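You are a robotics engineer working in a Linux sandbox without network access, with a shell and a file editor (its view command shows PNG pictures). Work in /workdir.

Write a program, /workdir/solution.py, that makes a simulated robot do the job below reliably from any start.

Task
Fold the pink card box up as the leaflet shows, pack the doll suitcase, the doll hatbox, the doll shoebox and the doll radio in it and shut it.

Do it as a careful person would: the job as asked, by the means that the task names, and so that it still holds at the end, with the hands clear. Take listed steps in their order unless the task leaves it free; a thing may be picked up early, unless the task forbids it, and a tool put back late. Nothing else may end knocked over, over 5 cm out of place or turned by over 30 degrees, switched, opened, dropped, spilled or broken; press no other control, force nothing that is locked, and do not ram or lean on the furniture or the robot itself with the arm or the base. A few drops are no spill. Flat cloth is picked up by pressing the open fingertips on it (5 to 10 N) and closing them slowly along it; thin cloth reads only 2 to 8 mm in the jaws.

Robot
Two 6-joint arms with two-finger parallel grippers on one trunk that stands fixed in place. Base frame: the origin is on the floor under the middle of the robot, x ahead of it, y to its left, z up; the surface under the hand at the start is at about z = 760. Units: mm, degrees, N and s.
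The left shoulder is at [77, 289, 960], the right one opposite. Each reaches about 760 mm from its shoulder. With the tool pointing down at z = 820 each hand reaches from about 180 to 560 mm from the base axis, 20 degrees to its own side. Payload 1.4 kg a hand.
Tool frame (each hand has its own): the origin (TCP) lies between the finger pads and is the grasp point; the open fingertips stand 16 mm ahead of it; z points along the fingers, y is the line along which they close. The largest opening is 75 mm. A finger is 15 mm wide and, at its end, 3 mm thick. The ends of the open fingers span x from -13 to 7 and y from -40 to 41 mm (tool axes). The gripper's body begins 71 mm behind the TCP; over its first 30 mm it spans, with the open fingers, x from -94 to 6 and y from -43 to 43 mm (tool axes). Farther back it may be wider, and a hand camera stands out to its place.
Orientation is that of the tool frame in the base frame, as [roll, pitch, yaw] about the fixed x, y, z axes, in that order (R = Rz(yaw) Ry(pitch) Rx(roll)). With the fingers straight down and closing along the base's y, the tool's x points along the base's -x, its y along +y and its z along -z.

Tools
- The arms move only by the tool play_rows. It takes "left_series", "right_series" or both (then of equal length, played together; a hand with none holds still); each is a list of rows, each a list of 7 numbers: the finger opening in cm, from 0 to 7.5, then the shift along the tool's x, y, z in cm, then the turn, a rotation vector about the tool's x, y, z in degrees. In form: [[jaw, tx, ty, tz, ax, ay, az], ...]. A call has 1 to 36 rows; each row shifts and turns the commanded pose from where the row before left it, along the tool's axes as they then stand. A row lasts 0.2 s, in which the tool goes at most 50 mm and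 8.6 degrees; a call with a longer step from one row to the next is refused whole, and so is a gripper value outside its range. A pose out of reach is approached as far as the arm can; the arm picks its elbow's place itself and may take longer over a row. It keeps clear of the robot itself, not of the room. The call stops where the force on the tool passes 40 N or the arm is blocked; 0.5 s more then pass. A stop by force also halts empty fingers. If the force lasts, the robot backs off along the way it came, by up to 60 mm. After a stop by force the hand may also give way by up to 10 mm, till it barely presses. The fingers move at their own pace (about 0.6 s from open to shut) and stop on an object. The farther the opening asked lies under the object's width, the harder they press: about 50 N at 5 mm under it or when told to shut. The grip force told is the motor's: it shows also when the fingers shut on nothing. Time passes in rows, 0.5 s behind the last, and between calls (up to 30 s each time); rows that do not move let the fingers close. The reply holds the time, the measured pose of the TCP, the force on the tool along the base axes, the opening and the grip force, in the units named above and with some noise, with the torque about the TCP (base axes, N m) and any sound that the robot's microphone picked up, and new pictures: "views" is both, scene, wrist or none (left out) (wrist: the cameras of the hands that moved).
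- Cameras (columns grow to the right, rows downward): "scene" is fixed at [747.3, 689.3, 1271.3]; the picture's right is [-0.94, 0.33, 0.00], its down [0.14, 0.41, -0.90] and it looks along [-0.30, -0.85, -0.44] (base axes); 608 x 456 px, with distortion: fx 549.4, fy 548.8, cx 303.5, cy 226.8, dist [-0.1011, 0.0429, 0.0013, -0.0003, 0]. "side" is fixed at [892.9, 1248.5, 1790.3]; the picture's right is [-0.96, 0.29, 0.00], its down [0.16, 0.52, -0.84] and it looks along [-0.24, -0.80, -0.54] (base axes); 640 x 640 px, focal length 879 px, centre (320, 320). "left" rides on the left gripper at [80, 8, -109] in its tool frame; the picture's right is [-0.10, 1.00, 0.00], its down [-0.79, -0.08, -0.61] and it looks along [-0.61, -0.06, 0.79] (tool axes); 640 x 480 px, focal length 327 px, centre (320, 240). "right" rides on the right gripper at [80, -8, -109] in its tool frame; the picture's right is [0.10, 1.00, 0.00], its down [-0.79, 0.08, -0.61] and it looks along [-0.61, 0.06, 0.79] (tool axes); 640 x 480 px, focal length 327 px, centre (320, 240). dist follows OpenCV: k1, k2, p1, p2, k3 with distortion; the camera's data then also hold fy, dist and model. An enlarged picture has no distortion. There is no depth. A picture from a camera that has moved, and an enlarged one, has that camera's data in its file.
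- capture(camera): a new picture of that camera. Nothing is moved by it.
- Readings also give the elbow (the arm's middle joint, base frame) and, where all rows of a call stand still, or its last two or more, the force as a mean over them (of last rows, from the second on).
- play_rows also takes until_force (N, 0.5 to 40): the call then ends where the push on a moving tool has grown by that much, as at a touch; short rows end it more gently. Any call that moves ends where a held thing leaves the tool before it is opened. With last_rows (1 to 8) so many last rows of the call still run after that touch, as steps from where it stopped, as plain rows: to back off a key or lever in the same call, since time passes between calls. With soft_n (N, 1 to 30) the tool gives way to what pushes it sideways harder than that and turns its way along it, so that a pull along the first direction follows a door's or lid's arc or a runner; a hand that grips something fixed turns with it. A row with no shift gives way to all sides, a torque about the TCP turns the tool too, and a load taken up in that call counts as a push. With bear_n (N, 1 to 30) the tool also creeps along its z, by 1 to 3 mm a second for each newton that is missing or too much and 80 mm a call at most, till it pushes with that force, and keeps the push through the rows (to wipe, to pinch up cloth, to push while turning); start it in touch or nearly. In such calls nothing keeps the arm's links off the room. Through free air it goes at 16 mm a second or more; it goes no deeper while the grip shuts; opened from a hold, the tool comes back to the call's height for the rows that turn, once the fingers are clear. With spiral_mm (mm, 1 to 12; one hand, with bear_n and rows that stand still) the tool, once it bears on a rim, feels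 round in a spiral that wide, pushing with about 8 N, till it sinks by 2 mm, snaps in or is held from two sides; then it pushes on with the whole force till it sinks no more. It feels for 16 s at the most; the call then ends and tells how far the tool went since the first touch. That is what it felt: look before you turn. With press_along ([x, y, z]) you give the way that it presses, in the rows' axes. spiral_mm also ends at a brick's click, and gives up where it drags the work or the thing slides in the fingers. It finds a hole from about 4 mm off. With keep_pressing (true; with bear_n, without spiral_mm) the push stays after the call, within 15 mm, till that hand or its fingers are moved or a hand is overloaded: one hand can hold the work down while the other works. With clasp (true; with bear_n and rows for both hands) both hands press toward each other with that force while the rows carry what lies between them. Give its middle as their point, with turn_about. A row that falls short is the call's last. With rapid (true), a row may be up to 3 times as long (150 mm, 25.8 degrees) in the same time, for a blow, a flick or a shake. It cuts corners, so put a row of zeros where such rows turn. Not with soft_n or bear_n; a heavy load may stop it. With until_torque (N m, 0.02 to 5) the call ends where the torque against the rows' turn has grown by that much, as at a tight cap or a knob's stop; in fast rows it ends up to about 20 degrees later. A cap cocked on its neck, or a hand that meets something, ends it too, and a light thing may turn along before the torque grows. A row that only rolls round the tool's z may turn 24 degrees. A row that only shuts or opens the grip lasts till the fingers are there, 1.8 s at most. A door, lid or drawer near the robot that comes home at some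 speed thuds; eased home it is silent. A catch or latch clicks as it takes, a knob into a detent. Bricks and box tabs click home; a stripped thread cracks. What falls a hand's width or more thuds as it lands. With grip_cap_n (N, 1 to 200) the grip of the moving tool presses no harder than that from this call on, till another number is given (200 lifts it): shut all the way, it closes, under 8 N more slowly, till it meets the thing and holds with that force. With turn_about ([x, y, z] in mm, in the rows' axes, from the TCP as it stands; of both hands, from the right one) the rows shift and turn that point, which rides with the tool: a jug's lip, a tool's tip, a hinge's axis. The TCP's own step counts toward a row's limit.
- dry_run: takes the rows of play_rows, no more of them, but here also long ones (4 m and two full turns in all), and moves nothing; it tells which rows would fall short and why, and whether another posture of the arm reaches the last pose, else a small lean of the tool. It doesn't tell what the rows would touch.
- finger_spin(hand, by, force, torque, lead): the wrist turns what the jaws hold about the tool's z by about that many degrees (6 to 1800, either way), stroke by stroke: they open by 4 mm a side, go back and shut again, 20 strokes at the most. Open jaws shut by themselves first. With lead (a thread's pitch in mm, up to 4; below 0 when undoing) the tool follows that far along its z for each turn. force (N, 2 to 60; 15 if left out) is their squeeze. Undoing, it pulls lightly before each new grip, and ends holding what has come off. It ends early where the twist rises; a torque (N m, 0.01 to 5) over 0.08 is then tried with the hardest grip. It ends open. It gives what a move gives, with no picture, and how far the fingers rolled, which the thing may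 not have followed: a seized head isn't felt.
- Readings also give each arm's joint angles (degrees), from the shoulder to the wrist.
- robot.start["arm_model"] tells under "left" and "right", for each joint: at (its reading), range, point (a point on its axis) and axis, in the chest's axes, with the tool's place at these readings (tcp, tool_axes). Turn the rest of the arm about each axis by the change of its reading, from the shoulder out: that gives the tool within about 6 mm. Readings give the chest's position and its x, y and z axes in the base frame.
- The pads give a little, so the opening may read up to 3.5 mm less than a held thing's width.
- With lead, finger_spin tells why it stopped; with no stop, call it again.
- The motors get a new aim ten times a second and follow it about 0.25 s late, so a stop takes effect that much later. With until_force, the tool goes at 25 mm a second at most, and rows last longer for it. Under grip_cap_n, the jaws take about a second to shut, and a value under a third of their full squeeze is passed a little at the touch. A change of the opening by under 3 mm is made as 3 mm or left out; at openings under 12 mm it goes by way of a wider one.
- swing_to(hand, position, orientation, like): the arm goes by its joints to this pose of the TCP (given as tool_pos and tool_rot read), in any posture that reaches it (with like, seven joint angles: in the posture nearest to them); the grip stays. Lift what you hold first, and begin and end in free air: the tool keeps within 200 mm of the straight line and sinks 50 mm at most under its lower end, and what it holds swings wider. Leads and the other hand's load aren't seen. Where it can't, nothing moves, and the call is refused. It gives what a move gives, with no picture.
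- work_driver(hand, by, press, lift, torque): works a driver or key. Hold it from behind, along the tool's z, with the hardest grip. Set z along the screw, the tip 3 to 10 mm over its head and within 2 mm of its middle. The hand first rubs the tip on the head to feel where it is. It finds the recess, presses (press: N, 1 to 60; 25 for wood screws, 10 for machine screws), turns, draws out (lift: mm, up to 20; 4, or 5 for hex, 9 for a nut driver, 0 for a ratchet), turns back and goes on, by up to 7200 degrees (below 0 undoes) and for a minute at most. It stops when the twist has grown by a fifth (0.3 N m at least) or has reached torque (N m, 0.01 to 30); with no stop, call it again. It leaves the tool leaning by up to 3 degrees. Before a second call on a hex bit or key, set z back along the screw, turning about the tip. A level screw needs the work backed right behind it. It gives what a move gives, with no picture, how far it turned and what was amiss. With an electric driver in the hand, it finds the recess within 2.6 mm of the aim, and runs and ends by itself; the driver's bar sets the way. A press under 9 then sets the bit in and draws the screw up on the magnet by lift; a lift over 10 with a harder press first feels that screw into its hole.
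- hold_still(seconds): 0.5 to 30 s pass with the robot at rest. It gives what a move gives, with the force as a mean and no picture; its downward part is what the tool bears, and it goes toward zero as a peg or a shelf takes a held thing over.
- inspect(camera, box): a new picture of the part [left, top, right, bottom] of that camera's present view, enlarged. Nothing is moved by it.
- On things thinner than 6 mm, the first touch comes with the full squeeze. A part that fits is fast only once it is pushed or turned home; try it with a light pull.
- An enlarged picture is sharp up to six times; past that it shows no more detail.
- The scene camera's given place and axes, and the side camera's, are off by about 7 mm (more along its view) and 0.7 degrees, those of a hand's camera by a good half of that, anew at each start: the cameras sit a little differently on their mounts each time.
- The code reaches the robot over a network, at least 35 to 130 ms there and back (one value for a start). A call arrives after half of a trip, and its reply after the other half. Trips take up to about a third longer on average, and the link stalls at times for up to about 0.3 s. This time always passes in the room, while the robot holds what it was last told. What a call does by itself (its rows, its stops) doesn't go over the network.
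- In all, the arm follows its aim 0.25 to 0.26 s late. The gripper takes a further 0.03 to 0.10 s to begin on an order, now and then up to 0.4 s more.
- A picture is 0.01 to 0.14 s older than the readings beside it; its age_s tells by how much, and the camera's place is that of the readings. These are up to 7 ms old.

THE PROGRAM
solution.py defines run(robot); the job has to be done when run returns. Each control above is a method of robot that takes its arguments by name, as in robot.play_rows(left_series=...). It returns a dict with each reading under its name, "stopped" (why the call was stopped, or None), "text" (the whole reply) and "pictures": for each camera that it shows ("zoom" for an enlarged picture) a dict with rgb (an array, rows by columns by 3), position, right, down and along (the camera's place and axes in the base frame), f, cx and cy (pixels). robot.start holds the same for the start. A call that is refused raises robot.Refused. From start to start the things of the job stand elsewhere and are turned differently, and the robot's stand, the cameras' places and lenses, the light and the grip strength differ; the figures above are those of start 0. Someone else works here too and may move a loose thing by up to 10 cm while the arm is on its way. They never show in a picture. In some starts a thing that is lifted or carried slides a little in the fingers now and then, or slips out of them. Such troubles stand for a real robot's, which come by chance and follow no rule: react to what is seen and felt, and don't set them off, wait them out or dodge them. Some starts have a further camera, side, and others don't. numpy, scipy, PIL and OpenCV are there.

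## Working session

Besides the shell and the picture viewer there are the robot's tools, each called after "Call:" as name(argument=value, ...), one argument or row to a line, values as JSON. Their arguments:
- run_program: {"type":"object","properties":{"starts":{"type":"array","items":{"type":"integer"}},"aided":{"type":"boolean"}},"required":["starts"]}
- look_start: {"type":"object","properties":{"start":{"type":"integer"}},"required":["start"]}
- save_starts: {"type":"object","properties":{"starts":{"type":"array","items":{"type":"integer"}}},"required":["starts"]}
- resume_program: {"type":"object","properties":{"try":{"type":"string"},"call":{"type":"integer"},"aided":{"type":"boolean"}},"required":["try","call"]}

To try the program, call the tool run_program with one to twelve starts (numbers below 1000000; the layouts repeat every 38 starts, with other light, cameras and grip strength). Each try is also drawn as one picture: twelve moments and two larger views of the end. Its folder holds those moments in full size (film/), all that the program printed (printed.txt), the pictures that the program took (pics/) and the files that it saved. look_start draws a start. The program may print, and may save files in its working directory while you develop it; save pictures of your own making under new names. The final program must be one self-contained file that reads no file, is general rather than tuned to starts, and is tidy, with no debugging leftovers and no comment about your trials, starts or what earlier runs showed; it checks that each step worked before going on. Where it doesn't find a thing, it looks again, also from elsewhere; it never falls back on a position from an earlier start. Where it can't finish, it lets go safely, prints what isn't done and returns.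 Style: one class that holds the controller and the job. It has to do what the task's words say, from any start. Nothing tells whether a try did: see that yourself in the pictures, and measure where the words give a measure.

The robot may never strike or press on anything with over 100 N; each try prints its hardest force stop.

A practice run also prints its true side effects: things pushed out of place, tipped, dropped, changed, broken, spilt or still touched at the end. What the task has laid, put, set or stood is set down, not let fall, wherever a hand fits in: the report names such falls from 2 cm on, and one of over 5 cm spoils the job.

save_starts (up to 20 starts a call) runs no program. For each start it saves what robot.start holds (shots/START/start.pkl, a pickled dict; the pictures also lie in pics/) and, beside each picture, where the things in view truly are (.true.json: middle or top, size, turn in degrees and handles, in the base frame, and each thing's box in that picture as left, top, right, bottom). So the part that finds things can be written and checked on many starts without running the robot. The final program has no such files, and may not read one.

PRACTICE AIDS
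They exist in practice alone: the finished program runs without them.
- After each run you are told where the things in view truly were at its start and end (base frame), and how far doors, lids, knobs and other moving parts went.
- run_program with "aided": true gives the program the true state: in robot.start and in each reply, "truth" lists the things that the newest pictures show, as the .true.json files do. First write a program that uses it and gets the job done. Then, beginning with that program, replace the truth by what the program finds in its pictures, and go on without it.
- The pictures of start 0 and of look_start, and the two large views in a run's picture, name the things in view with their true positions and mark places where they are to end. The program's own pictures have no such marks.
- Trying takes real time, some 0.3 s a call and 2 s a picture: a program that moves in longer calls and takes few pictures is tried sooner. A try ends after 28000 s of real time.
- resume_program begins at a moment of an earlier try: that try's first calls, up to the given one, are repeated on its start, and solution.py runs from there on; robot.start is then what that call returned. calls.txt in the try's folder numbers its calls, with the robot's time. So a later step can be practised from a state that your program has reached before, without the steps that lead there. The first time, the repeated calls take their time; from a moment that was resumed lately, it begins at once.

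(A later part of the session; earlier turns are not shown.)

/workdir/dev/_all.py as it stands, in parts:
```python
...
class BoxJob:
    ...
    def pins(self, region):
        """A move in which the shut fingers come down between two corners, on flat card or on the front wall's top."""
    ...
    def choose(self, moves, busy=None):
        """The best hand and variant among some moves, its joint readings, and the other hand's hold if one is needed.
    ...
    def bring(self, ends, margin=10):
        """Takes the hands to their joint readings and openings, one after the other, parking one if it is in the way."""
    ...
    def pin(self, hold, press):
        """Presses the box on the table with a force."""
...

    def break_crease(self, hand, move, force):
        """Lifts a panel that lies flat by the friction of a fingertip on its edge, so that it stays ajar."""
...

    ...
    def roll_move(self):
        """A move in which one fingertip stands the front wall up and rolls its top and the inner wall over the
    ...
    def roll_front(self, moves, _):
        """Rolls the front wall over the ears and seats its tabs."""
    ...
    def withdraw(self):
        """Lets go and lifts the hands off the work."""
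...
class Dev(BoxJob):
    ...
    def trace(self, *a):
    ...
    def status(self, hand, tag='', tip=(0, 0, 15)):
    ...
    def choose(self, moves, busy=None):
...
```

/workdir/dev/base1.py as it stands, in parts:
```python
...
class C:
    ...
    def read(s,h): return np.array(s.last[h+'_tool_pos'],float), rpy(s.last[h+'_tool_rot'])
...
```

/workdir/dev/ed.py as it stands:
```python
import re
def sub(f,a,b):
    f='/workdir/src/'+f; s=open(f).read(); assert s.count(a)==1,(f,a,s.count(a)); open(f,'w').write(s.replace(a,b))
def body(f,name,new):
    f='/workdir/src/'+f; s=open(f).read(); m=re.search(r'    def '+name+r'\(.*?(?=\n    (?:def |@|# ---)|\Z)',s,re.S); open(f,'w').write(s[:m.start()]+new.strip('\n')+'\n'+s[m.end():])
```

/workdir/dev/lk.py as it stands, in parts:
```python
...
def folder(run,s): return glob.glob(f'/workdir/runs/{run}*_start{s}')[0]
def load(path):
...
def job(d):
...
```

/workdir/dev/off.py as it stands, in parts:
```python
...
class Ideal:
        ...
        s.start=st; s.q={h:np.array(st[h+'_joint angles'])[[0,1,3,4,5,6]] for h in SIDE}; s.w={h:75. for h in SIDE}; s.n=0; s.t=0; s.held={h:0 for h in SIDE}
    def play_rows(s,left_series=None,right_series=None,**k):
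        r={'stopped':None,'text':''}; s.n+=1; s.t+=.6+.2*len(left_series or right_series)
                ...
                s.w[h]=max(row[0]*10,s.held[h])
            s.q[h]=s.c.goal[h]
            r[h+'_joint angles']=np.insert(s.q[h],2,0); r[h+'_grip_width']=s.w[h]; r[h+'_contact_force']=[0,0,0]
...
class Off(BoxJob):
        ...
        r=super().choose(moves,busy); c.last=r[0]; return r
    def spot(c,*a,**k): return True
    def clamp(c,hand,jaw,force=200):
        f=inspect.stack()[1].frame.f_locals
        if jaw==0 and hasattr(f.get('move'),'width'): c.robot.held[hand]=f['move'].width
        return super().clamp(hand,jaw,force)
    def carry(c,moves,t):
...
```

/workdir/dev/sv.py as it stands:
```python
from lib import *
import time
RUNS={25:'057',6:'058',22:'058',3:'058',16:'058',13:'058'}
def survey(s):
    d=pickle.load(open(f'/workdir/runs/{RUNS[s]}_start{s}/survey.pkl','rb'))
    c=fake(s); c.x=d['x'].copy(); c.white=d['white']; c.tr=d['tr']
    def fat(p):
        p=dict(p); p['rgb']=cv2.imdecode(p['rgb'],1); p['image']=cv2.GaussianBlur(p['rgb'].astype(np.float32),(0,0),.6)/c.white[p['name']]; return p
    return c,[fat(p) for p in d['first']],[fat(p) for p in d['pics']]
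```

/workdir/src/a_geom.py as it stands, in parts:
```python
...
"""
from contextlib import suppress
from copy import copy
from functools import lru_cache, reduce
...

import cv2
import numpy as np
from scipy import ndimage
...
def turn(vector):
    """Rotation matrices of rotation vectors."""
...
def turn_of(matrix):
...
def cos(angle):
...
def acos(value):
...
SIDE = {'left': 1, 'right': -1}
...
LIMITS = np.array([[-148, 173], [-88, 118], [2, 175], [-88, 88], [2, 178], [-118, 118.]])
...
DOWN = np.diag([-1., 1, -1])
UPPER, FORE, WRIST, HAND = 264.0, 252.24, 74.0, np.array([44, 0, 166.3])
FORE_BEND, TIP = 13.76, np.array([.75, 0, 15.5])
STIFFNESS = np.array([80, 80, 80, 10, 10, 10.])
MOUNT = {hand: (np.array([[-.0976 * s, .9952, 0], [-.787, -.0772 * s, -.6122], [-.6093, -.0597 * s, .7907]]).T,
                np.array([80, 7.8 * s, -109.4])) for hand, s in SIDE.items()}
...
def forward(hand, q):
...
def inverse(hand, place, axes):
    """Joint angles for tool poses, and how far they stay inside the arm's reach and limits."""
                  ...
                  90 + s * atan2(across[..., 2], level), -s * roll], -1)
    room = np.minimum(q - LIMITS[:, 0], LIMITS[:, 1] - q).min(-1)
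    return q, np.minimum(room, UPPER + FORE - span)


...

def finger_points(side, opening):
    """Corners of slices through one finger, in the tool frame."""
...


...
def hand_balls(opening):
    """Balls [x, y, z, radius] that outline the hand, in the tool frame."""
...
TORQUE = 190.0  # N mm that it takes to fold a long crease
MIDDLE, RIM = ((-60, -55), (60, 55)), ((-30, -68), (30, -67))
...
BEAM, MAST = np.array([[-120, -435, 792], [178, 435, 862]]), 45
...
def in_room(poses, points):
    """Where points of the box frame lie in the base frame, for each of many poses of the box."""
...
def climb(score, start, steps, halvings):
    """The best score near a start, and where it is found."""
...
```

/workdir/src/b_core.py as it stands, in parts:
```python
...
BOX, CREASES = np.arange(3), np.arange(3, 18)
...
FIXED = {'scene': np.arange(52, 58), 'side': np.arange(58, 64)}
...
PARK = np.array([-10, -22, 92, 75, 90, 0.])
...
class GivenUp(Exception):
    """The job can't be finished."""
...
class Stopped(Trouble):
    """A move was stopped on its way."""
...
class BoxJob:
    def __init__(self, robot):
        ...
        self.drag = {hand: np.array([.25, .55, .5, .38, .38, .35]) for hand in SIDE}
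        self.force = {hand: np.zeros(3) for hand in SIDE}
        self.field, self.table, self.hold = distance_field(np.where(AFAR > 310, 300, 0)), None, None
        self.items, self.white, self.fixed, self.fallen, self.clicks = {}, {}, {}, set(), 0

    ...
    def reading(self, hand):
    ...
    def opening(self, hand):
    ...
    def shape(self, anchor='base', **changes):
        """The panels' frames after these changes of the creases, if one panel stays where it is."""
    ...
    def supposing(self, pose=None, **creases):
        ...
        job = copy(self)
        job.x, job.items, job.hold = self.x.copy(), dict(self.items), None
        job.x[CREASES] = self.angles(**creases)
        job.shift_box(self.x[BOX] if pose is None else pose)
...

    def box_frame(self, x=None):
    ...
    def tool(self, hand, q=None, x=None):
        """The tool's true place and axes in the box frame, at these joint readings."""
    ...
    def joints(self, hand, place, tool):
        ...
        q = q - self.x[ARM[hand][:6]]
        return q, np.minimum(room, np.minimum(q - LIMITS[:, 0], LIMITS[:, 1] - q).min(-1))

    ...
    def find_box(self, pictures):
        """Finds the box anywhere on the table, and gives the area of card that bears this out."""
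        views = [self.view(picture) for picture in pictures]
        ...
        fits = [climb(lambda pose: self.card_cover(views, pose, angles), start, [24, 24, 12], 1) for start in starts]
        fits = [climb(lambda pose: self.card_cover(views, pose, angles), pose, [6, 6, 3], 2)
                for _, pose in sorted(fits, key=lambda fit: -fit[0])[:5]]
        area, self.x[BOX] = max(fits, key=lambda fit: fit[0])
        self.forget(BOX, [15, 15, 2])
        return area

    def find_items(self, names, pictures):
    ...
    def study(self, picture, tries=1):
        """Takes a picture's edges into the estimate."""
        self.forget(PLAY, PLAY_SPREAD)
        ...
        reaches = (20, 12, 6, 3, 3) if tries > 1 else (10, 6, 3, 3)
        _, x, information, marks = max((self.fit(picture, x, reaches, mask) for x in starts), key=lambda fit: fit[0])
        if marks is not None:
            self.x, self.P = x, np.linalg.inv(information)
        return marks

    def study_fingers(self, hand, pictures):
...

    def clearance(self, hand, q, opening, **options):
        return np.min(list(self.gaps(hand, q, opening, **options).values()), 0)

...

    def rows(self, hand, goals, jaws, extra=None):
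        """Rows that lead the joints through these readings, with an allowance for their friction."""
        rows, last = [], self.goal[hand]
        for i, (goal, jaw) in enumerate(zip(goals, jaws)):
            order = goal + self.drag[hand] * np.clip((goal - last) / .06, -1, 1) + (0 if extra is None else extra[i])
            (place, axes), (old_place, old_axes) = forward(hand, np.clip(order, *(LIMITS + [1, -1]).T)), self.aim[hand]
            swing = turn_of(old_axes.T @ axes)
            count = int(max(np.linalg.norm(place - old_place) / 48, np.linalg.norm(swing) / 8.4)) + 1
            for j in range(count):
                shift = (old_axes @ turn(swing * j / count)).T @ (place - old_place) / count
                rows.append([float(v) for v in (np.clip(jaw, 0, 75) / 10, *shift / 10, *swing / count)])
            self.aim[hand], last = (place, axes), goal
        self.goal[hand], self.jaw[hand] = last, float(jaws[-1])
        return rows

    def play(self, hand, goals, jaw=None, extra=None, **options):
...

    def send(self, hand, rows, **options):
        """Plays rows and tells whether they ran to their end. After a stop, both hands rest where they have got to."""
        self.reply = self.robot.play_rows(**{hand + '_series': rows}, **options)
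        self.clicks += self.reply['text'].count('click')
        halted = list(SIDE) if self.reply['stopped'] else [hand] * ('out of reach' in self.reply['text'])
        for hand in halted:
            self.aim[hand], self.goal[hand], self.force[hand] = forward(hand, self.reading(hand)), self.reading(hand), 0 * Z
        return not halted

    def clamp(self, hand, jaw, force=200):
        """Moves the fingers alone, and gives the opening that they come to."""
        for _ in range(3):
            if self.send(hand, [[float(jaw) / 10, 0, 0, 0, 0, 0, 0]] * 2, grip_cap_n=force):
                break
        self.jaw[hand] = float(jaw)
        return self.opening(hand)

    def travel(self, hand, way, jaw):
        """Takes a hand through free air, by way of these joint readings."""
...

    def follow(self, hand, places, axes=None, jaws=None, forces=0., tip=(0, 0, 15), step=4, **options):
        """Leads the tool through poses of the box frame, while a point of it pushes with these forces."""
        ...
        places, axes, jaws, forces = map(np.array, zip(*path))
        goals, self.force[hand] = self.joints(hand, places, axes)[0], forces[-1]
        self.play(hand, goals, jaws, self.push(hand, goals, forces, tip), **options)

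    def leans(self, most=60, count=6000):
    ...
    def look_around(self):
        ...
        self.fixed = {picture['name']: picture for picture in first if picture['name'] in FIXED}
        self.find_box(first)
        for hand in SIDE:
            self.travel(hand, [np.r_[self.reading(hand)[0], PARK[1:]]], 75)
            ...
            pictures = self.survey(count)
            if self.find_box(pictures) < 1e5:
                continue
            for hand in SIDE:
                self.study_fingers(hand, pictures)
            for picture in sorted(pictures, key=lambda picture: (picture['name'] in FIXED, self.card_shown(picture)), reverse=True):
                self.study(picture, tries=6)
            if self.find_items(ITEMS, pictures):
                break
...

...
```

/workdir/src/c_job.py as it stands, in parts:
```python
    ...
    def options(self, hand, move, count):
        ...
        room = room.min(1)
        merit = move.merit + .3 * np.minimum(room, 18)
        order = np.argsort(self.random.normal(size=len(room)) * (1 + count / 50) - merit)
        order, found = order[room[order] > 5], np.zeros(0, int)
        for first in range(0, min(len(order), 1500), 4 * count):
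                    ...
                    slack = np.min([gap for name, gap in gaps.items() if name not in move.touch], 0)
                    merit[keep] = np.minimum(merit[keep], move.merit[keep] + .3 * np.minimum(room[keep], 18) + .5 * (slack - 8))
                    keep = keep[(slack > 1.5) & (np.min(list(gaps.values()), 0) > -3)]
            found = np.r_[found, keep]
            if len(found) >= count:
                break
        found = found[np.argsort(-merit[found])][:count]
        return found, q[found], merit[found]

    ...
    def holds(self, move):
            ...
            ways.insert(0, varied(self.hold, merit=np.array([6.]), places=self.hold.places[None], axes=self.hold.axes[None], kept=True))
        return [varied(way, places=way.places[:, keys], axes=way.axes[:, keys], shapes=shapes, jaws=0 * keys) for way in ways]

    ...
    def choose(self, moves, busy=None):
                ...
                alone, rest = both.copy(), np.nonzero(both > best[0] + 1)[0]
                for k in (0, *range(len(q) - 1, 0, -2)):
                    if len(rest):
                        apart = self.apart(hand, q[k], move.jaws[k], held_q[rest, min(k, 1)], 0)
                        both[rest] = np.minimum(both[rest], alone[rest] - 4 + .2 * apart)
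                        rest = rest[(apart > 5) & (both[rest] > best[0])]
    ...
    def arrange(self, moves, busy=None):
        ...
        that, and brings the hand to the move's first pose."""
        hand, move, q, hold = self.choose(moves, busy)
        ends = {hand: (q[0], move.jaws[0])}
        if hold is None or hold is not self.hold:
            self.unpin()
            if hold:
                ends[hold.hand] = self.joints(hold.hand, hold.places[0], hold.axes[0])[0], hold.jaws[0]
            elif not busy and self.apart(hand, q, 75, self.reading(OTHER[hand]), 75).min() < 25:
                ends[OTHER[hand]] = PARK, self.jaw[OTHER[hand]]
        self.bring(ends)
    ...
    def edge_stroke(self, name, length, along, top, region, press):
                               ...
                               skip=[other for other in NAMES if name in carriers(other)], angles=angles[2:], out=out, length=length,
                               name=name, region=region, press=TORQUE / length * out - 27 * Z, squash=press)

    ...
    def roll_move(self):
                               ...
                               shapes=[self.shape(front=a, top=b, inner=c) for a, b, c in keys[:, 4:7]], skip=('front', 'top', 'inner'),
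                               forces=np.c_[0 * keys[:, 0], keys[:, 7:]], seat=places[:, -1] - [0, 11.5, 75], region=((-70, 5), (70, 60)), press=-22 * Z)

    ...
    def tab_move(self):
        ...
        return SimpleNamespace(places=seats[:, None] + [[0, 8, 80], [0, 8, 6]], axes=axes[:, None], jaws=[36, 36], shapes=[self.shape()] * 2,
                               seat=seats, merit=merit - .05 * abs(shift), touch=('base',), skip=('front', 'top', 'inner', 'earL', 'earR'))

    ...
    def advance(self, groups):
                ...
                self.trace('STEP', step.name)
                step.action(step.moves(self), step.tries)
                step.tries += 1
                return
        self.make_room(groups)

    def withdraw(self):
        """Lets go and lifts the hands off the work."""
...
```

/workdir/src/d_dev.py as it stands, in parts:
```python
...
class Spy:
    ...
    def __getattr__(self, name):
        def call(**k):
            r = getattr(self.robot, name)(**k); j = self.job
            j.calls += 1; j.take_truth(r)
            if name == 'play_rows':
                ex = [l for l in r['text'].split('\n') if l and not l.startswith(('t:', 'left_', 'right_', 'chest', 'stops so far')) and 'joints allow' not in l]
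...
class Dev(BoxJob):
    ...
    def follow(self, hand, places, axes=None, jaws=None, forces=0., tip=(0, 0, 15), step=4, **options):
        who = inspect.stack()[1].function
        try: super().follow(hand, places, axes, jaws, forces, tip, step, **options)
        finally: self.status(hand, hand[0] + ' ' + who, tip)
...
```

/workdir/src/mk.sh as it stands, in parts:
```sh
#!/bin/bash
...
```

```bash
cd /workdir/dev; cat lib.py | head -30; cat > t68.py <<'EOF'
from lk import *
import re
for s in (33,25,34,0,3):
    f=folder('064',s); L=open(f+'/log.txt').read().split('\n'); step=None
    for i,l in enumerate(L):
        if 'STEP' in l: step=l.split()[1]
        m=re.match(r' *(\d+) ([lr]) pin ',l)
        if m and step[:4] in('wing','side') and 'pin' not in L[i-1] and any('look' in x for x in L[i-2:i]):
            k=[int(x.split()[1]) for x in L[i-2:i] if x.strip().startswith('look')][0]
            d=pickle.load(open(f'{f}/look{k:03d}.pkl','rb')); c=job(d); h={'l':'left','r':'right'}[m[2]]; q=d['pics'][0]['joints'][h]
            out=X*(1 if step[-1]=='R' else -1); e=c.push(h,q,4.4*out-27*Z); (p,R),(p2,R2)=forward(h,q),forward(h,q+e)
            print(s,m[1],step,h[0],'dq',e.round(0),'off',round(np.linalg.norm(p2-p)),round(np.linalg.norm(turn_of(R.T@R2))),L[i-1][8:70] if '!!' in L[i-1] else '')
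EOF
python t68.py | awk 'NR<=26'
```

```text
import sys,types,numpy as np,pickle,cv2,os
from util import start,truth,montage,loadpic,glob
src=''.join(open('/workdir/src/'+f).read() for f in ('a_geom.py','b_core.py','c_job.py','d_dev.py') if os.path.exists('/workdir/src/'+f))
if open("/workdir/dev/_all.py").read()!=src: open("/workdir/dev/_all.py","w").write(src)
from _all import *
def fake(s):
    d=start(s); d['truth']=list(truth(s).values())
    return Dev(types.SimpleNamespace(start=d))
33 46 sideL l dq [-1.  8.  6. 15.  1.  1.] off 159 29 
33 58 sideL l dq [-1.  8.  5. 13.  1.  1.] off 148 26 
33 79 sideR l dq [ 2. 10.  6. 11.  9. -3.] off 159 28 
33 91 sideR l dq [ 2. 10.  6. 10.  9. -3.] off 154 26 
33 243 wingR l dq [ 2. 12.  8. 23. -3.  0.] off 258 43 3 ['stopped in row 13 (left hand): the arm was blocked (hand o
33 270 wingR l dq [ 2. 12.  8. 24.  2. -3.] off 264 44 0 ['stopped in row 13 (left hand): the arm was blocked (hand o
33 287 wingR l dq [ 2. 12.  7. 19.  7. -3.] off 233 38 7 ['stopped in row 13 (left hand): the arm was blocked (hand o
33 304 wingR l dq [ 2. 12.  7. 19. -3. -0.] off 233 39 4 ['stopped in row 13 (left hand): the arm was blocked (hand o
33 321 wingR l dq [ 2. 12.  7. 22. -8.  4.] off 260 43 1 ['stopped in row 13 (left hand): the arm was blocked (hand o
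33 338 wingR l dq [ 2. 12.  8. 23. -4.  4.] off 263 44 8 ['stopped in row 13 (left hand): the arm was blocked (hand o
33 355 wingR l dq [ 2. 12.  7. 19. 10. -4.] off 239 38 5 ['stopped in row 13 (left hand): the arm was blocked; the co
33 372 wingR l dq [ 2. 12.  7. 20.  4. -3.] off 239 39 2 ['stopped in row 13 (left hand): the arm was blocked (hand o
25 47 sideL r dq [  1.   5.   2. -15.  12.   1.] off 73 14 
25 59 sideL r dq [  1.   5.   1. -15.  11.   1.] off 71 14 
25 79 sideR l dq [ 2. 10.  6. 12. -0. -1.] off 158 27 
25 91 sideR l dq [ 2.  9.  5. 10. -0. -1.] off 149 24 
25 345 wingR l dq [ 2. 13.  8. 23. -1.  4.] off 262 45 5 ['stopped in row 13 (left hand): the arm was blocked (hand o
34 48 sideL r dq [ 0.  6.  3.  5. -9.  1.] off 86 17 
34 60 sideL r dq [ 0.  6.  3.  4. -8.  1.] off 79 15  ["right hand out of reach, approached as far as the arm can: 
34 86 sideL r dq [ 0.  6.  4. 14. -8.  2.] off 127 25  ["right hand out of reach, approached as far as the arm can: 
34 120 sideL r dq [ 0.  5.  2. -9. 13. -0.] off 60 13 
34 142 sideR l dq [ 2.  9.  5.  4.  8. -2.] off 122 20 
34 153 sideR l dq [ 2.  9.  5.  3.  7. -2.] off 117 18 
0 48 sideL r dq [ 1.  5.  3. -3.  5. -0.] off 48 7 
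0 69 sideL r dq [ 1.  5.  3. -6.  3.  1.] off 41 4 
0 88 sideL r dq [ 1.  5.  3. -3.  7.  0.] off 48 8 
```

```bash
cd /workdir/src; cat > e22.py <<'EOF'


def run(robot):
    c = Dev(robot); c.load('/workdir/runs/064_start0', 41); rng = np.random.default_rng(1); data = []
    def ask(h, q):
        (p, R), (p0, R0) = forward(h, q), c.aim[h]
        d = robot.dry_run(**{h + '_series': [[0., *map(float, R0.T @ (p - p0) / 10), *map(float, turn_of(R0.T @ R))]]})
        return d.get(h + ' hand would fall short') and d['text']
    def samples(h, low, high, n, keep):
        axes = c.leans(65, 40000); places = rng.uniform(low, high, (40000, 3)); q, room = inverse(h, places, axes)
        q = q[(room > 3) & (abs(q - c.reading(h))[:, 5] < 80)]
        return q[keep(q)][:n]
    def beam(h, q):
        p, r = c.arm_balls(h, q, 0); axes, o = c.box_frame(); p = p @ axes.T + o
        return (np.linalg.norm(p - np.clip(p, *BEAM), axis=-1) - r)[..., :-4].min(-1)
    c.bring({'right': (inverse('right', np.array([400, -200, 900.]), DOWN)[0], 0)})
    for q in samples('right', (170, -400, 660), (380, 100, 800), 170, lambda q: abs(beam('right', q) - 15) < 35):
        data.append(('body', 'right', q, None, ask('right', q)))
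    c.bring({'left': (inverse('left', np.array([380, 120, 900.]), DOWN)[0], 0)})
    c.bring({'right': (inverse('right', np.array([400, -130, 800.]), DOWN)[0], 0)})
    for q in samples('left', (250, -150, 700), (550, 100, 850), 130, lambda q: abs(c.apart('left', q, 0, c.reading('right'), 0)) < 35):
        data.append(('arm', 'left', q, c.reading('right'), ask('left', q)))
    pickle.dump((c.x, data), open('dry.pkl', 'wb'))
    c.bring({h: (PARK, 0) for h in SIDE})
    for h, lean in (('left', 15), ('left', 45), ('right', 45)):
        m = c.pins(MIDDLE); m.shapes = [c.shape()] * 2; m.merit = -.5 * abs(acos(-m.axes[:, 0, 2, 2]) - lean); m.hands = [h]
        _, m, q, _ = c.choose([m]); c.bring({h: (q[0], 0)}); m.hand = h; c.hold = None
        try:
            for f in range(16, 38, 2):
                e = c.push(h, q[1], -f * Z, m.tip); off = np.linalg.norm(forward(h, q[1] + e)[0] - forward(h, q[1])[0])
                c.pin(m, -f * Z)
            print(h, lean, 'ok', f, e, off, c.reply[h + '_contact_force'])
        except Stopped as s: print(h, lean, f, e, off, str(s)[:90])
        c.withdraw(); c.bring({h: (PARK, 0)})
EOF
./mk.sh e22.py
```

```text
(no output)
```

Call:
resume_program(
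  try="064_start0",
  call=41,
  aided=true,
)

```text
start 0: the program ran to its end; ended at 237 s after 344 calls; force stops 0; side effects: none; picture: runs/066_start0/film.png
truly, at the start (base frame, mm): pink card box middle [411.0, -192.0, 762.0], turned -137.0 degrees; doll suitcase middle [576.0, 14.0, 773.0], turned 33.0 degrees; pink card box inside top [412.0, -194.0, 763.0], turned -137.0 degrees; doll hatbox middle [655.0, 62.0, 773.0], turned 29.0 degrees; doll shoebox middle [535.0, 89.0, 773.0], turned 22.0 degrees; doll radio middle [615.0, 134.0, 772.0], turned 35.0 degrees; pink card box right side middle [323.0, -275.0, 762.0], turned to 0.0 degrees (shut 90.0, open 0.0); pink card box right front ear middle [256.0, -203.0, 762.0], turned to 0.0 degrees (shut 90.0, open 0.0); pink card box front wall middle [345.0, -122.0, 761.0], turned to -0.0 degrees (shut 90.0, open 0.0); pink card box wall top middle [327.0, -102.0, 761.0], turned to 0.0 degrees (shut 90.0, open 0.0); pink card box inner wall middle [308.0, -83.0, 761.0], turned to 0.0 degrees (shut 90.0, open 0.0); pink card box right back ear middle [388.0, -344.0, 762.0], turned to 0.0 degrees (shut 90.0, open 0.0); pink card box back wall middle [476.0, -262.0, 761.0], turned to -0.0 degrees (shut 90.0, open 0.0); pink card box left front ear middle [432.0, -39.0, 761.0], turned to -0.0 degrees (shut 90.0, open 0.0); pink card box left side middle [499.0, -110.0, 761.0], turned to 0.0 degrees (shut 90.0, open 0.0); pink card box right lid wing middle [459.0, -406.0, 761.0], turned to 0.0 degrees (shut 90.0, open 0.0)
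truly, at the end (base frame, mm): pink card box middle [409.0, -191.0, 762.0], turned -137.0 degrees; doll suitcase middle [576.0, 14.0, 773.0], turned 33.0 degrees; pink card box inside top [410.0, -193.0, 763.0], turned -137.0 degrees; doll hatbox middle [655.0, 62.0, 773.0], turned 29.0 degrees; doll shoebox middle [535.0, 89.0, 773.0], turned 22.0 degrees; doll radio middle [615.0, 134.0, 772.0], turned 35.0 degrees; red dress doll right leg middle [345.0, -545.0, 858.0], turned to 66.0 degrees (shut 0.0, open 90.0); red dress doll left leg middle [349.0, -544.0, 837.0], turned to 25.0 degrees (shut 0.0, open 90.0); red dress doll middle [355.0, -579.0, 858.0], turned -141.0 degrees; toy swing middle [353.0, -565.0, 865.0], turned -125.0 degrees; red dress doll head middle [359.0, -599.0, 870.0], turned to 0.3 degrees (shut 0.0, open 50.0); swing seat middle [351.0, -554.0, 829.0], turned to 5.1 degrees (shut 0.0, open 45.0); pink card box right side middle [321.0, -274.0, 762.0], turned to 0.0 degrees (shut 90.0, open 0.0); pink card box right back ear middle [386.0, -343.0, 762.0], turned to 0.0 degrees (shut 90.0, open 0.0); pink card box right front ear middle [255.0, -203.0, 762.0], turned to 0.0 degrees (shut 90.0, open 0.0); pink card box right lid wing middle [458.0, -405.0, 762.0], turned to 0.0 degrees (shut 90.0, open 0.0)
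truly, parts that move: pink card box right side turns from 90 (shut) to 0 (open) degrees: 0 at the start, 0 to 0 on the way, 0 at the end; pink card box right front ear turns from 90 (shut) to 0 (open) degrees: 0 at the start, 0 to 0 on the way, 0 at the end; pink card box front wall turns from 90 (shut) to 0 (open) degrees: -0 at the start, -0 to -0 on the way, 0 at the end; pink card box wall top turns from 90 (shut) to 0 (open) degrees: 0 at the start, 0 to 0 on the way, -0 at the end; pink card box inner wall turns from 90 (shut) to 0 (open) degrees: 0 at the start, 0 to 0 on the way, -0 at the end; pink card box right back ear turns from 90 (shut) to 0 (open) degrees: 0 at the start, 0 to 0 on the way, 0 at the end; pink card box back wall turns from 90 (shut) to 0 (open) degrees: -0 at the start, -0 to -0 on the way, -0 at the end; pink card box left front ear turns from 90 (shut) to 0 (open) degrees: -0 at the start, -0 to -0 on the way, 0 at the end
left 15 ok 36 [  0.1  14.2   8.1  15.  -10.7   2.3] 235.31394904100299 [0.6, -0.9, 31.5]
left 45 24 [ 0.1 10.   6.3 22.4  7.8 -5.1] 234.71657662889706 the left arm was stopped: stopped in row 1 (left hand): the arm was blocked; the commanded
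right 45 ok 36 [  0.    8.9   4.4  -0.6 -25.2   7. ] 134.14301055191422 [-1.1, -1.7, 35.4]
```

```bash
cd /workdir/dev; cat > t69.py <<'EOF'
from lk import *
x,data=pickle.load(open('/workdir/runs/066_start0/dry.pkl','rb')); c=job(dict(x=x,P=np.eye(70)))
rows=[]
for kind,h,q,oq,t in data:
    why='ok' if not t else ('body' if 'body' in t else 'arm' if 'other arm' in t else 'other')
    if kind=='body':
        p,r=c.arm_balls(h,q,0); axes,o=c.box_frame(); p=p@axes.T+o
        d=(np.linalg.norm(p-np.clip(p,*BEAM),axis=-1)-r)[:-4]; k=d.argmin()
        rows.append((kind,why,d.min(),k-len(hand_balls(0))))
    else: rows.append((kind,why,float(c.apart(h,q,0,oq,0)),0))
for kind in('body','arm'):
    for why in('ok','body','arm','other'):
        v=sorted((round(r[2]),r[3]) for r in rows if r[0]==kind and r[1]==why)
        if v: print(kind,why,len(v),v[:14] if why=='ok' else v[-22:])
print([t[:150] for k,h,q,o,t in data if t and 'body' not in t and 'other arm' not in t][:3])
EOF
python t69.py; grep -v "^ *!!" /workdir/runs/066_start0/log.txt | grep " pin" | awk '{print $1,$2,$4,$5,$6,$7,$8,$9,$10,$11,$12,$13,$14,$15,$16,$17}' | sed -n '1p;6p;11p;12p;15p;16p;17p;27p'
```

```text
body ok 142 [(-20, np.int64(-1)), (-20, np.int64(-1)), (-19, np.int64(-1)), (-19, np.int64(-1)), (-18, np.int64(0)), (-17, np.int64(-1)), (-17, np.int64(0)), (-16, np.int64(-1)), (-16, np.int64(2)), (-15, np.int64(2)), (-14, np.int64(1)), (-12, np.int64(-1)), (-12, np.int64(-1)), (-11, np.int64(-7))]
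body body 28 [(-17, np.int64(2)), (-16, np.int64(-1)), (-15, np.int64(-27)), (-15, np.int64(-26)), (-15, np.int64(-24)), (-15, np.int64(-16)), (-15, np.int64(-16)), (-15, np.int64(-16)), (-15, np.int64(-11)), (-14, np.int64(-7)), (-14, np.int64(-4)), (-14, np.int64(-4)), (-14, np.int64(-3)), (-14, np.int64(-2)), (-12, np.int64(-4)), (-12, np.int64(-4)), (-10, np.int64(2)), (-9, np.int64(-1)), (-3, np.int64(-1)), (-1, np.int64(-4)), (3, np.int64(-1)), (7, np.int64(-3))]
arm ok 87 [(-29, 0), (-25, 0), (-24, 0), (-23, 0), (-22, 0), (-22, 0), (-22, 0), (-19, 0), (-19, 0), (-19, 0), (-17, 0), (-17, 0), (-16, 0), (-16, 0)]
arm body 8 [(-31, 0), (-29, 0), (-19, 0), (-16, 0), (-9, 0), (-2, 0), (20, 0), (21, 0)]
arm arm 35 [(-24, 0), (-24, 0), (-23, 0), (-23, 0), (-23, 0), (-22, 0), (-22, 0), (-22, 0), (-17, 0), (-17, 0), (-16, 0), (-16, 0), (-15, 0), (-9, 0), (-7, 0), (-4, 0), (-3, 0), (3, 0), (25, 0), (27, 0), (31, 0), (33, 0)]
[]
48 l tip [ 2.7 -46.9 -2.4] err [-1.4 -7.5 -4.4] F [-0.4 -1.9 14.5] w
53 l tip [ 3.7 -50.3 -7.4] err [ -0.4 -10.9 -9.4] F [ 0.8 3.1
58 l tip [ 4.8 -54.5 -15.8] err [ 0.7 -15.1 -17.8] F [ 0.2 1.1
63 l tip [-22.4 -4.3 -6.3] err [-2. -9.2 -8.3] F [ 0.4 -1.5 15.5] w
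66 l tip [-20.7 -8.4 -11.2] err [ -0.3 -13.3 -13.2] F [-0.8 -0.7 20.9] w
67 l tip [-20.3 5. 8.1] err [0. 0. 0.] F [-0.4 -1.4 1.7] w 0.0
72 r tip [-34.9 -46.3 1.3] err [ 3.4 -1.8 -0.7] F [ 2.2 0.1 16.1]
82 r tip [-30. -49.3 -5.4] err [ 8.3 -4.8 -7.4] F [ 2. 0.5 35.4]
```

```bash
cd /workdir/dev; grep -v "!!" /workdir/runs/064_start0/log.txt | sed -n '1,60p' | grep -v "withdraw\|ADVANCE\|STEP" | sed 's/  */ /g; s/ t=.*//; s/break_crease/bc/' | cut -c1-130 | head -34; echo; grep -v "!!" /workdir/runs/064_start33/log.txt | grep -v "withdraw\|ADVANCE\|STEP" | sed 's/  */ /g; s/ t=.*//; s/break_crease/bc/' | cut -c1-130 | head -13
```

```text
 chose left q [40.9 65.7 49.8 34.3 79.6 -2.3] lean 29 at [-121.9 -15.5 20.4] hold (array([47.2, -3.4, 18.7]), 13) 1s
 look 1 box off [-0.6 -0.2 -0.1] rearL=2 box [ 411. -192. -137.]
 48 r pin tip [ 50. -10.9 1.6] err [ 4.3 -1.5 -0.4] F [ 5.7 -0.8 28.8] w 0.0
 49 l bc tip [-150.7 -14.6 1.5] err [-1.1 -0.7 3. ] F [0.2 1.7 0.5] w 59.9
 50 l bc tip [-135.5 -13.1 0.2] err [15.1 1.5 -1.3] F [-10.1 2. 2.7] w 61.0
 51 l bc tip [-134. -12.1 12. ] err [0.5 1. 1.8] F [-11.3 4.5 -1.4] w 61.0 sideL=12
 52 l bc tip [-32.8 -23.4 19. ] err [ 99.6 -10.4 1.5] F [ 0.6 4.7 -0.8] w 59.9 sideL=0
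 53 l bc tip [ -4.4 -30.7 23.3] err [0. 0. 0.] F [-0.7 6.4 -0.8] w 59.9
TROUBLE the left arm was stopped: out of reach
 look 2 box off [ 0.1 -0.5 0. ] 
 chose left q [40.9 61.8 59.7 21.6 79.5 -1.1] lean 35 at [-121.9 -2.6 20.1] hold (array([47. , -9.3, 18.6]), 3) 1s
 look 3 box off [ 0.3 -0.9 0. ] 
 69 r pin tip [52. -1.8 1.7] err [ 2.2 3.3 -0.3] F [ 6.8 -0.5 29.9] w 0.0
 70 l bc tip [-148.2 0.2 0.6] err [ 1.4 -0.7 2.1] F [-0.8 0.6 0.8] w 59.9
 71 l bc tip [-134.6 1.1 0.5] err [13.6 0.9 -0.1] F [-10.1 -2.7 0.2] w 61.0
 72 l bc tip [-133.3 2.3 4. ] err [-0. 0. 0.] F [-12.2 4.8 -1.1] w 61.0 sideL=3
TROUBLE the left arm was stopped: out of reach
 look 4 box off [ 0.4 -1.2 0.1] 
 chose left q [41.3 66.1 49.2 33.3 80.8 -2.2] lean 30 at [-121.6 -9. 19.8] hold (array([56.5, -8.9, 19.1]), 10) 1s
 look 5 box off [ 0.4 -1.3 0.1] 
 88 r pin tip [60.9 -4.9 0.6] err [ 2.7 1.4 -1.4] F [ 5.6 -1.2 29.2] w 0.0
 89 l bc tip [-55.4 -21.2 1.8] err [ 94.2 -14.1 3.3] F [-1.9 0.3 6.1] w 59.9
 90 l bc tip [ 43. -54. 9.8] err [ 0. -0. 0.] F [-0.6 2.2 -1.1] w 59.9
TROUBLE the left arm was stopped: out of reach
 look 6 box off [ 0.7 -0.8 0.1] 
 chose left q [40.8 65.8 49.8 33.2 79.5 -2.1] lean 30 at [-122. -10.7 20.4] hold (array([ 44.1, -28.8, 18.7]), 19) 1s
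 look 7 box off [ 0.8 -0.8 0.1] 
107 r pin tip [ 49.7 -24. -1.7] err [ 6.7 0.1 -3.7] F [ 8.1 -0.4 31.6] w 0.0
108 l bc tip [-132.9 -2.7 11.2] err [16.7 6.2 12.7] F [-0.5 0.2 1.8] w 59.9
109 l bc tip [-26.3 -20.9 13.1] err [106.6 -18.2 1.9] F [-0.5 -3.3 0.7] w 59.9
110 l bc tip [-12.9 -24.7 13.7] err [ 0. -0. 0.] F [0.4 0.9 0.4] w 59.9
TROUBLE the left arm was stopped: out of reach
 look 8 box off [ 0.2 -0.9 0.2] 
 chose left q [40.7 66.8 48.8 30. 79.1 -1.3] lean 33 at [-122.1 3.6 20.4] hold (array([34.3, -3.2, 18.8]), 9) 1s

 chose right q [25.2 56.7 67.8 61.8 87.6 97.8] lean 6 at [-121.2 -3.6 18.4] hold (array([ 30.1, -21.7, 19.4]), 31) 1s
 look 1 box off [ 0.3 -0. -0. ] box [ 340. -101. -162.]
 46 l pin tip [ 27.8 -34.9 -7.9] err [ 1.2 -15.5 -9.9] F [ 4. -0.1 25.5] w 0.0
 47 r bc tip [-149.3 1.2 1.1] err [0.3 0.1 2.6] F [0.6 0.9 1.6] w 60.0
 48 r bc tip [-138.1 0.3 0.4] err [11.2 -0.8 -0.7] F [-8.1 -0.7 1.2] w 61.2
 49 r bc tip [-137.9 0.1 9.3] err [-0.8 -0.2 -1.1] F [-13.2 -0.6 -1.7] w 61.2 sideL=9
 50 r bc tip [-136.2 0.6 13.6] err [-1.3 0.3 -4.1] F [-14. 0. -1.9] w 61.2 sideL=15
 51 r bc tip [-131.5 0.5 26.1] err [0.2 0.2 1.6] F [-12. 0.5 1.5] w 61.2 sideL=32
 52 r bc tip [-126.9 0.9 31.8] err [0.5 0.6 1.1] F [-11.6 0.5 3. ] w 61.2 sideL=40
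 53 r bc tip [-153.7 1.6 52. ] err [-0.1 0.5 2. ] F [ 4.1 0.6 -0.4] w 60.0 sideL=16
 look 2 box off [ 0. -0.4 -0.1] 
 58 l pin tip [ 29.1 -31.9 -2.8] err [ 3.1 -12.2 -4.9] F [ 0.6 -1.8 22.8] w 0.0
 59 r fold_flat tip [-143.9 0.7 1.6] err [-0.6 -0.4 1.9] F [ 0.6 -0.3 0.9] w 60.0
```

```bash
cd /workdir/dev; cp ../src/b_core.py b_core_old11.py; cp ../src/c_job.py c_job_old11.py; cat > p1.py <<'EOF'
from ed import *
sub('a_geom.py',"import cv2\n","import re\n\nimport cv2\n") if False else None
sub('a_geom.py','''from contextlib import suppress
''','''import re
from contextlib import suppress
''')
sub('a_geom.py','''STIFFNESS = np.array([80, 80, 80, 10, 10, 10.])
''','''STIFFNESS = np.array([80, 80, 80, 10, 10, 10.])  # N m for a radian
GIVE = 195  # how far the tool may be sent beyond what it touches before the arm counts as blocked
''')
sub('a_geom.py','''def finger_points(side, opening):''','''def shift_by(hand, q, change):
    """How far a change of the joints takes the tool."""
    return np.linalg.norm(forward(hand, q + change)[0] - forward(hand, q)[0], axis=-1)


def joint_room(q):
    return np.minimum(q - LIMITS[:, 0], LIMITS[:, 1] - q).min(-1)


def finger_points(side, opening):''')
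sub('a_geom.py','''    room = np.minimum(q - LIMITS[:, 0], LIMITS[:, 1] - q).min(-1)
    return q, np.minimum(room, UPPER + FORE - span)''','''    return q, np.minimum(joint_room(q), UPPER + FORE - span)''')
sub('b_core.py','''np.minimum(room, np.minimum(q - LIMITS[:, 0], LIMITS[:, 1] - q).min(-1))''','''np.minimum(room, joint_room(q))''')
body('b_core.py','rows','''
    def rows(self, hand, goals, jaws, extra=None):
        """Rows that lead the joints through these readings, with an allowance for their friction."""
        rows, last, (old_place, old_axes) = [], self.goal[hand], self.aim[hand]
        for i, (goal, jaw) in enumerate(zip(goals, jaws)):
            order = goal + self.drag[hand] * np.clip((goal - last) / .06, -1, 1) + (0 if extra is None else extra[i])
            place, axes = forward(hand, np.clip(order, *(LIMITS + [1, -1]).T))
            swing = turn_of(old_axes.T @ axes)
            count = int(max(np.linalg.norm(place - old_place) / 48, np.linalg.norm(swing) / 8.4)) + 1
            for j in range(count):
                shift = (old_axes @ turn(swing * j / count)).T @ (place - old_place) / count
                rows.append([float(v) for v in (np.clip(jaw, 0, 75) / 10, *shift / 10, *swing / count)])
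            last, old_place, old_axes = goal, place, axes
        return rows
''')
body('b_core.py','play','''
    def play(self, hand, goals, jaw=None, extra=None):
        """Moves a hand as far as its rows are in reach."""
        goals = np.reshape(goals, (-1, 6))
        jaws = np.broadcast_to(self.jaw[hand] if jaw is None else jaw, len(goals))
        rows = self.rows(hand, goals, jaws, extra)
        for part in (rows[i:i + 36] for i in range(0, len(rows), 36)):
            short = re.search(r'fall short: rows? (\\d+).*', self.robot.dry_run(**{hand + '_series': part})['text'])
            part = part[:int(short[1]) - 1] if short else part
            if part and not self.send(hand, part):
                raise Stopped(f"the {hand} arm was stopped: {self.reply['stopped']}")
            if short:
                self.stay(hand)
                raise Stopped(f'the {hand} arm would {short[0]}')
        self.goal[hand] = goals[-1]
''')
body('b_core.py','send','''
    def send(self, hand, rows, **options):
        """Plays rows and tells whether they ran to their end. After a stop, both hands rest where they have got to."""
        self.reply = self.robot.play_rows(**{hand + '_series': rows}, **options)
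        self.clicks += self.reply['text'].count('click')
        for row in np.array(rows):
            place, axes = self.aim[hand]
            self.aim[hand], self.jaw[hand] = (place + 10 * axes @ row[1:4], axes @ turn(row[4:])), 10 * row[0]
        for hand in SIDE if self.reply['stopped'] else ():
            self.stay(hand)
            self.aim[hand] = forward(hand, self.reading(hand))
        return not self.reply['stopped']

    def stay(self, hand):
        """Takes the pose that a hand has got to as its goal, with no push, and gives its place."""
        self.goal[hand], self.force[hand] = self.reading(hand), 0 * Z
        return self.tool(hand)[0]
''')
body('c_job.py','stay','')
body('b_core.py','clamp','''
    def clamp(self, hand, jaw, force=200):
        """Moves the fingers alone, and gives the opening that they come to."""
        for _ in range(3):
            if self.send(hand, [[float(jaw) / 10, 0, 0, 0, 0, 0, 0]] * 2, grip_cap_n=force):
                break
        return self.opening(hand)
''')
sub('b_core.py','''forces=0., tip=(0, 0, 15), step=4, **options):''','''forces=0., tip=(0, 0, 15), step=4):''')
sub('b_core.py','''        goals, self.force[hand] = self.joints(hand, places, axes)[0], forces[-1]
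        self.play(hand, goals, jaws, self.push(hand, goals, forces, tip), **options)
''','''        goals = self.joints(hand, places, axes)[0]
        extra = self.push(hand, goals, forces, tip)
        self.play(hand, goals, jaws, extra * GIVE / np.maximum(shift_by(hand, goals, extra), GIVE)[:, None])
        self.force[hand] = forces[-1]
''')
sub('d_dev.py','''tip=(0, 0, 15), step=4, **options):''','''tip=(0, 0, 15), step=4):''')
sub('d_dev.py','''tip, step, **options)''','''tip, step)''')
sub('d_dev.py',"j.calls += 1; j.take_truth(r)","j.calls += 1\n            if name != 'dry_run': j.take_truth(r)")
sub('b_core.py','''    def clearance(self, hand, q, opening, **options):''','''    def beam_gap(self, hand, q):
        """The arm's least distance from the robot's beam."""
        centres, radii = self.arm_balls(hand, q, 0)
        centres = in_room(self.x[None, BOX], centres)[0]
        return (np.linalg.norm(centres - np.clip(centres, *BEAM), axis=-1) - radii).min(-1)

    def clearance(self, hand, q, opening, **options):''')
# loads
sub('c_job.py','''        merit = move.merit + .3 * np.minimum(room, 18)
        order =''','''        merit, reached = move.merit + .3 * np.minimum(room, 18), np.nonzero(room > 5)[0]
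        for failed in self.failed[hand]:
            merit -= 7 * np.exp(-((q[:, 1] - failed) ** 2).sum(1) / 40 ** 2)
        for k, load in getattr(move, 'loads', {}).items():
            extra = self.push(hand, q[reached, k], load)
            give = shift_by(hand, q[reached, k], extra) / GIVE
            merit[reached] -= 12 * np.maximum(give - .8, 0)
            room[reached] *= (give < 1.3) & (joint_room(q[reached, k] + extra) > 2)
        slacks, order = np.full(len(room), 18.),''')
sub('c_job.py','''                    merit[keep] = np.minimum(merit[keep], move.merit[keep] + .3 * np.minimum(room[keep], 18) + .5 * (slack - 8))
                    keep = keep[(slack > 1.5) & (np.min(list(gaps.values()), 0) > -3)]
''','''                    slacks[keep] = np.minimum(slacks[keep], slack)
                    keep = keep[(slack > 1.5) & (np.min(list(gaps.values()), 0) > -3)]
            for k, load in getattr(move, 'loads', {}).items():
                keep = keep[self.beam_gap(hand, q[keep, k] + self.push(hand, q[keep, k], load)) > 4]
''')
sub('c_job.py','''        found = found[np.argsort(-merit[found])][:count]''','''        merit += .5 * (slacks - 8)
        found = found[np.argsort(-merit[found])][:count]''')
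sub('c_job.py','''        slacks, order = np.full(len(room), 18.), np.argsort(''','''        order, slacks = np.argsort(''')
sub('c_job.py','''(1 + count / 50) - merit)
''','''(1 + count / 50) - merit), np.full(len(room), 8.)
''')
sub('c_job.py','''shapes=shapes, jaws=0 * keys) for way in ways]''','''shapes=shapes, jaws=0 * keys, loads={1: move.press})
                for way in ways]''')
sub('c_job.py','''                for k in (0, *range(len(q) - 1, 0, -2)):
                    if len(rest):
                        apart = self.apart(hand, q[k], move.jaws[k], held_q[rest, min(k, 1)], 0)
''','''                poses = [(k, q[k]) for k in (0, *range(len(q) - 1, 0, -2))] + \\
                        [(k, q[k] + self.push(hand, q[k], load)) for k, load in getattr(move, 'loads', {}).items() if k == 1]
                for k, pose in poses:
                    if len(rest):
                        apart = self.apart(hand, pose, move.jaws[k], held_q[rest, min(k, 1)], 0)
''')
sub('c_job.py','''name=name, region=region, press=TORQUE / length * out - 27 * Z, squash=press)''','''name=name, region=region, press=TORQUE / length * out - 27 * Z, squash=press,
                               loads={1: -3 * TORQUE / length * out, -1: -.8 * press * Z})''')
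sub('c_job.py','''seat=places[:, -1] - [0, 11.5, 75], region=((-70, 5), (70, 60)), press=-22 * Z)''','''seat=places[:, -1] - [0, 11.5, 75], loads={-2: -23 * Z},
                               region=((-70, 5), (70, 60)), press=-22 * Z)''')
sub('c_job.py','''seat=seats, merit=merit''','''seat=seats, loads={1: -23 * Z}, merit=merit''')
sub('c_job.py','''        hand, move, q, hold = self.choose(moves, busy)
        ends = {hand: (q[0], move.jaws[0])}
''','''        hand, move, q, hold = self.choose(moves, busy)
        self.failed[hand].append(q[1])
        ends = {hand: (q[0], move.jaws[0])}
''')
sub('c_job.py','''                ends[hold.hand] = self.joints(hold.hand, hold.places[0], hold.axes[0])[0], hold.jaws[0]
''','''                ends[hold.hand] = self.joints(hold.hand, hold.places[0], hold.axes[0])[0], hold.jaws[0]
                self.failed[hold.hand].append(ends[hold.hand][0])
''')
sub('b_core.py','''        self.force = {hand: np.zeros(3) for hand in SIDE}
''','''        self.force = {hand: np.zeros(3) for hand in SIDE}
        self.failed = {hand: [] for hand in SIDE}
''')
sub('b_core.py','''        job.x, job.items, job.hold = self.x.copy(), dict(self.items), None
''','''        job.x, job.P, job.items, job.hold = self.x.copy(), self.P.copy(), dict(self.items), None
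''')
sub('c_job.py','''                step.action(step.moves(self), step.tries)
                step.tries += 1
                return
''','''                step.action(step.moves(self), step.tries)
                step.tries += 1
                if step.done():
                    self.failed = {hand: [] for hand in SIDE}
                return
''')
sub('off.py','x','x') if False else None
EOF
python p1.py; grep -n "^$" -c ../src/c_job.py; sed -i 's/^    def play_rows(s,left_series/    def dry_run(s,**k): return {"text":"every row is in reach"}\n    def play_rows(s,left_series/; s/s.q\[h\]=s.c.goal\[h\]/s.q[h]=s.c.pending.get(h,s.c.goal[h])/' off.py; python - <<'EOF'
s=open('/workdir/dev/off.py').read()
s=s.replace("    def spot(c,*a,**k): return True\n","    def spot(c,*a,**k): return True\n    pending={}\n    def play(c,hand,goals,jaw=None,extra=None):\n        c.pending={hand:np.reshape(goals,(-1,6))[-1]}; super().play(hand,goals,jaw,extra); c.pending={}\n")
open('/workdir/dev/off.py','w').write(s)
EOF
timeout 500 python off.py 33 | cut -c1-150
```

```text
85
== layout 33 [ 340. -101. -162.]
  sideL ok right t=27 real 1
  sideL ok right t=51 real 1
  sideR ok right t=81 real 2
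  sideR ok right t=105 real 2
  rearL ok right t=139 real 3
  rearR ok right t=168 real 4
  earL ok left t=203 real 5
  earR ok left t=230 real 6
  front ok right t=266 real 8
  inner ok left t=322 real 9
  wingL ok right t=359 real 10
  wingL ok right t=379 real 10
  flap ok right t=413 real 12
  flap ok right t=429 real 12
  slide from [ 340. -101. -162.] to [ 322.4  -15.2 -152. ] in 5 real 18
  wingR ok right t=482 real 19
  wingR ok right t=502 real 19
  back ok right t=543 real 21
  carried suitcase left t=587 real 21
  carried hatbox left t=612 real 22
  carried shoebox left t=634 real 22
  carried radio left t=661 real 22
  lid ok left t=703 real 23
  lid ok left t=728 real 23
the box is folded, packed and shut
```

```bash
cd /workdir/dev; cat > p2.py <<'EOF'
from ed import *
sub('b_core.py','''        """Finds the box anywhere on the table, and gives the area of card that bears this out."""''','''        """Finds the box anywhere on the table. Gives its likeliest pose, the likeliest that is turned the other
        way round, and the area of card that bears them out."""''')
sub('b_core.py','''        fits = [climb(lambda pose: self.card_cover(views, pose, angles), pose, [6, 6, 3], 2)
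                for _, pose in sorted(fits, key=lambda fit: -fit[0])[:5]]
        area, self.x[BOX] = max(fits, key=lambda fit: fit[0])
        self.forget(BOX, [15, 15, 2])
        return area
''','''        fits = sorted((climb(lambda pose: self.card_cover(views, pose, angles), pose, [6, 6, 3], 2) for _, pose in fits),
                      key=lambda fit: -fit[0])
        area, best = fits[0]
        return [best] + [pose for _, pose in fits if cos(pose[2] - best[2]) < 0][:1], area

    def settle(self, poses, pictures):
        """Studies pictures with the box near each of some poses in turn, and keeps the estimate that fits them best."""
        trials = []
        for job in map(self.supposing, poses):
            job.forget(BOX, [15, 15, 2])
            order = sorted(pictures, key=lambda picture: (picture['name'] in FIXED, job.card_shown(picture)), reverse=True)
            trials.append((sum(max(job.study(picture, tries=6), 0) for picture in order), job))
        self.trace('settle', [(round(a), j.x[BOX]) for a, j in trials])
        job = max(trials, key=lambda trial: trial[0])[1]
        self.x, self.P, self.items = job.x, job.P, job.items
''')
sub('b_core.py','''        _, x, information, marks = max((self.fit(picture, x, reaches, mask) for x in starts), key=lambda fit: fit[0])
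        if marks is not None:
            self.x, self.P = x, np.linalg.inv(information)
        return marks
''','''        score, x, information, marks = max((self.fit(picture, x, reaches, mask) for x in starts), key=lambda fit: fit[0])
        if marks is not None:
            self.x, self.P = x, np.linalg.inv(information)
        return score
''')
sub('b_core.py','''        """Takes a picture's edges into the estimate."""''','''        """Takes a picture's edges into the estimate, and tells how well they fit."""''')
sub('b_core.py','''        self.find_box(first)
''','''        self.x[BOX] = self.find_box(first)[0][0]
''')
sub('b_core.py','''            if self.find_box(pictures) < 1e5:
                continue
            for hand in SIDE:
                self.study_fingers(hand, pictures)
            for picture in sorted(pictures, key=lambda picture: (picture['name'] in FIXED, self.card_shown(picture)), reverse=True):
                self.study(picture, tries=6)
''','''            poses, area = self.find_box(pictures)
            if area < 1e5:
                continue
            for hand in SIDE:
                self.study_fingers(hand, pictures)
            self.settle(poses, pictures)
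''')
EOF
python p2.py; cat t65.py; ls /workdir/runs/064_start9/pics | head -5; ls /workdir/runs/064_start9/pics | wc -l
```

```text
from sv import *
for s in (25,22):
    c,first,pics=survey(s); c.quiet=False; c.record=False
    c.survey=lambda n:pics; c.travel=c.bring=c.calibrate=lambda *a:None
    t=time.time(); print(s,len(pics),[p['name'][0] for p in pics], round(c.find_box(pics)))
    try: c.look_around()
    except GivenUp as e: print(e)
    print({n:(c.items[n][:2]-c.tr['doll '+n]['centre'][:2]) for n in c.items},round(time.time()-t))
000_left.json
000_left.png
000_right.json
000_right.png
000_scene.json
168
```

```bash
cd /workdir/src; cat > e22.py <<'EOF'


def run(robot):
    c = Dev(robot); c.load('/workdir/runs/064_start34', 267)
    def seat_tabs(hand, seat):
        c.follow(hand, seat + [0, 8, 14])
        for k in range(3):
            c.clamp(hand, 0); c.status(hand, f'clamp {c.reply[hand + "_finger_force"]}')
        c.look()
        c.follow(hand, c.stay(hand), forces=6 * Z); c.status(hand, 'up')
        c.follow(hand, c.stay(hand), forces=-8 * Z); c.status(hand, 'down')
        c.follow(hand, c.stay(hand), forces=-16 * Z); c.status(hand, 'down')
        c.follow(hand, c.stay(hand), forces=-23 * Z); c.status(hand, 'down')
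        c.look()
        raise GivenUp('x')
    c.seat_tabs = seat_tabs
    c.withdraw = lambda: None; c.unpin = lambda: None
    try: c.roll_front([c.roll_move()], 0)
    except GivenUp: pass
    print(open('log.txt').read()[-1900:])
EOF
./mk.sh e22.py
```

```text
(no output)
```

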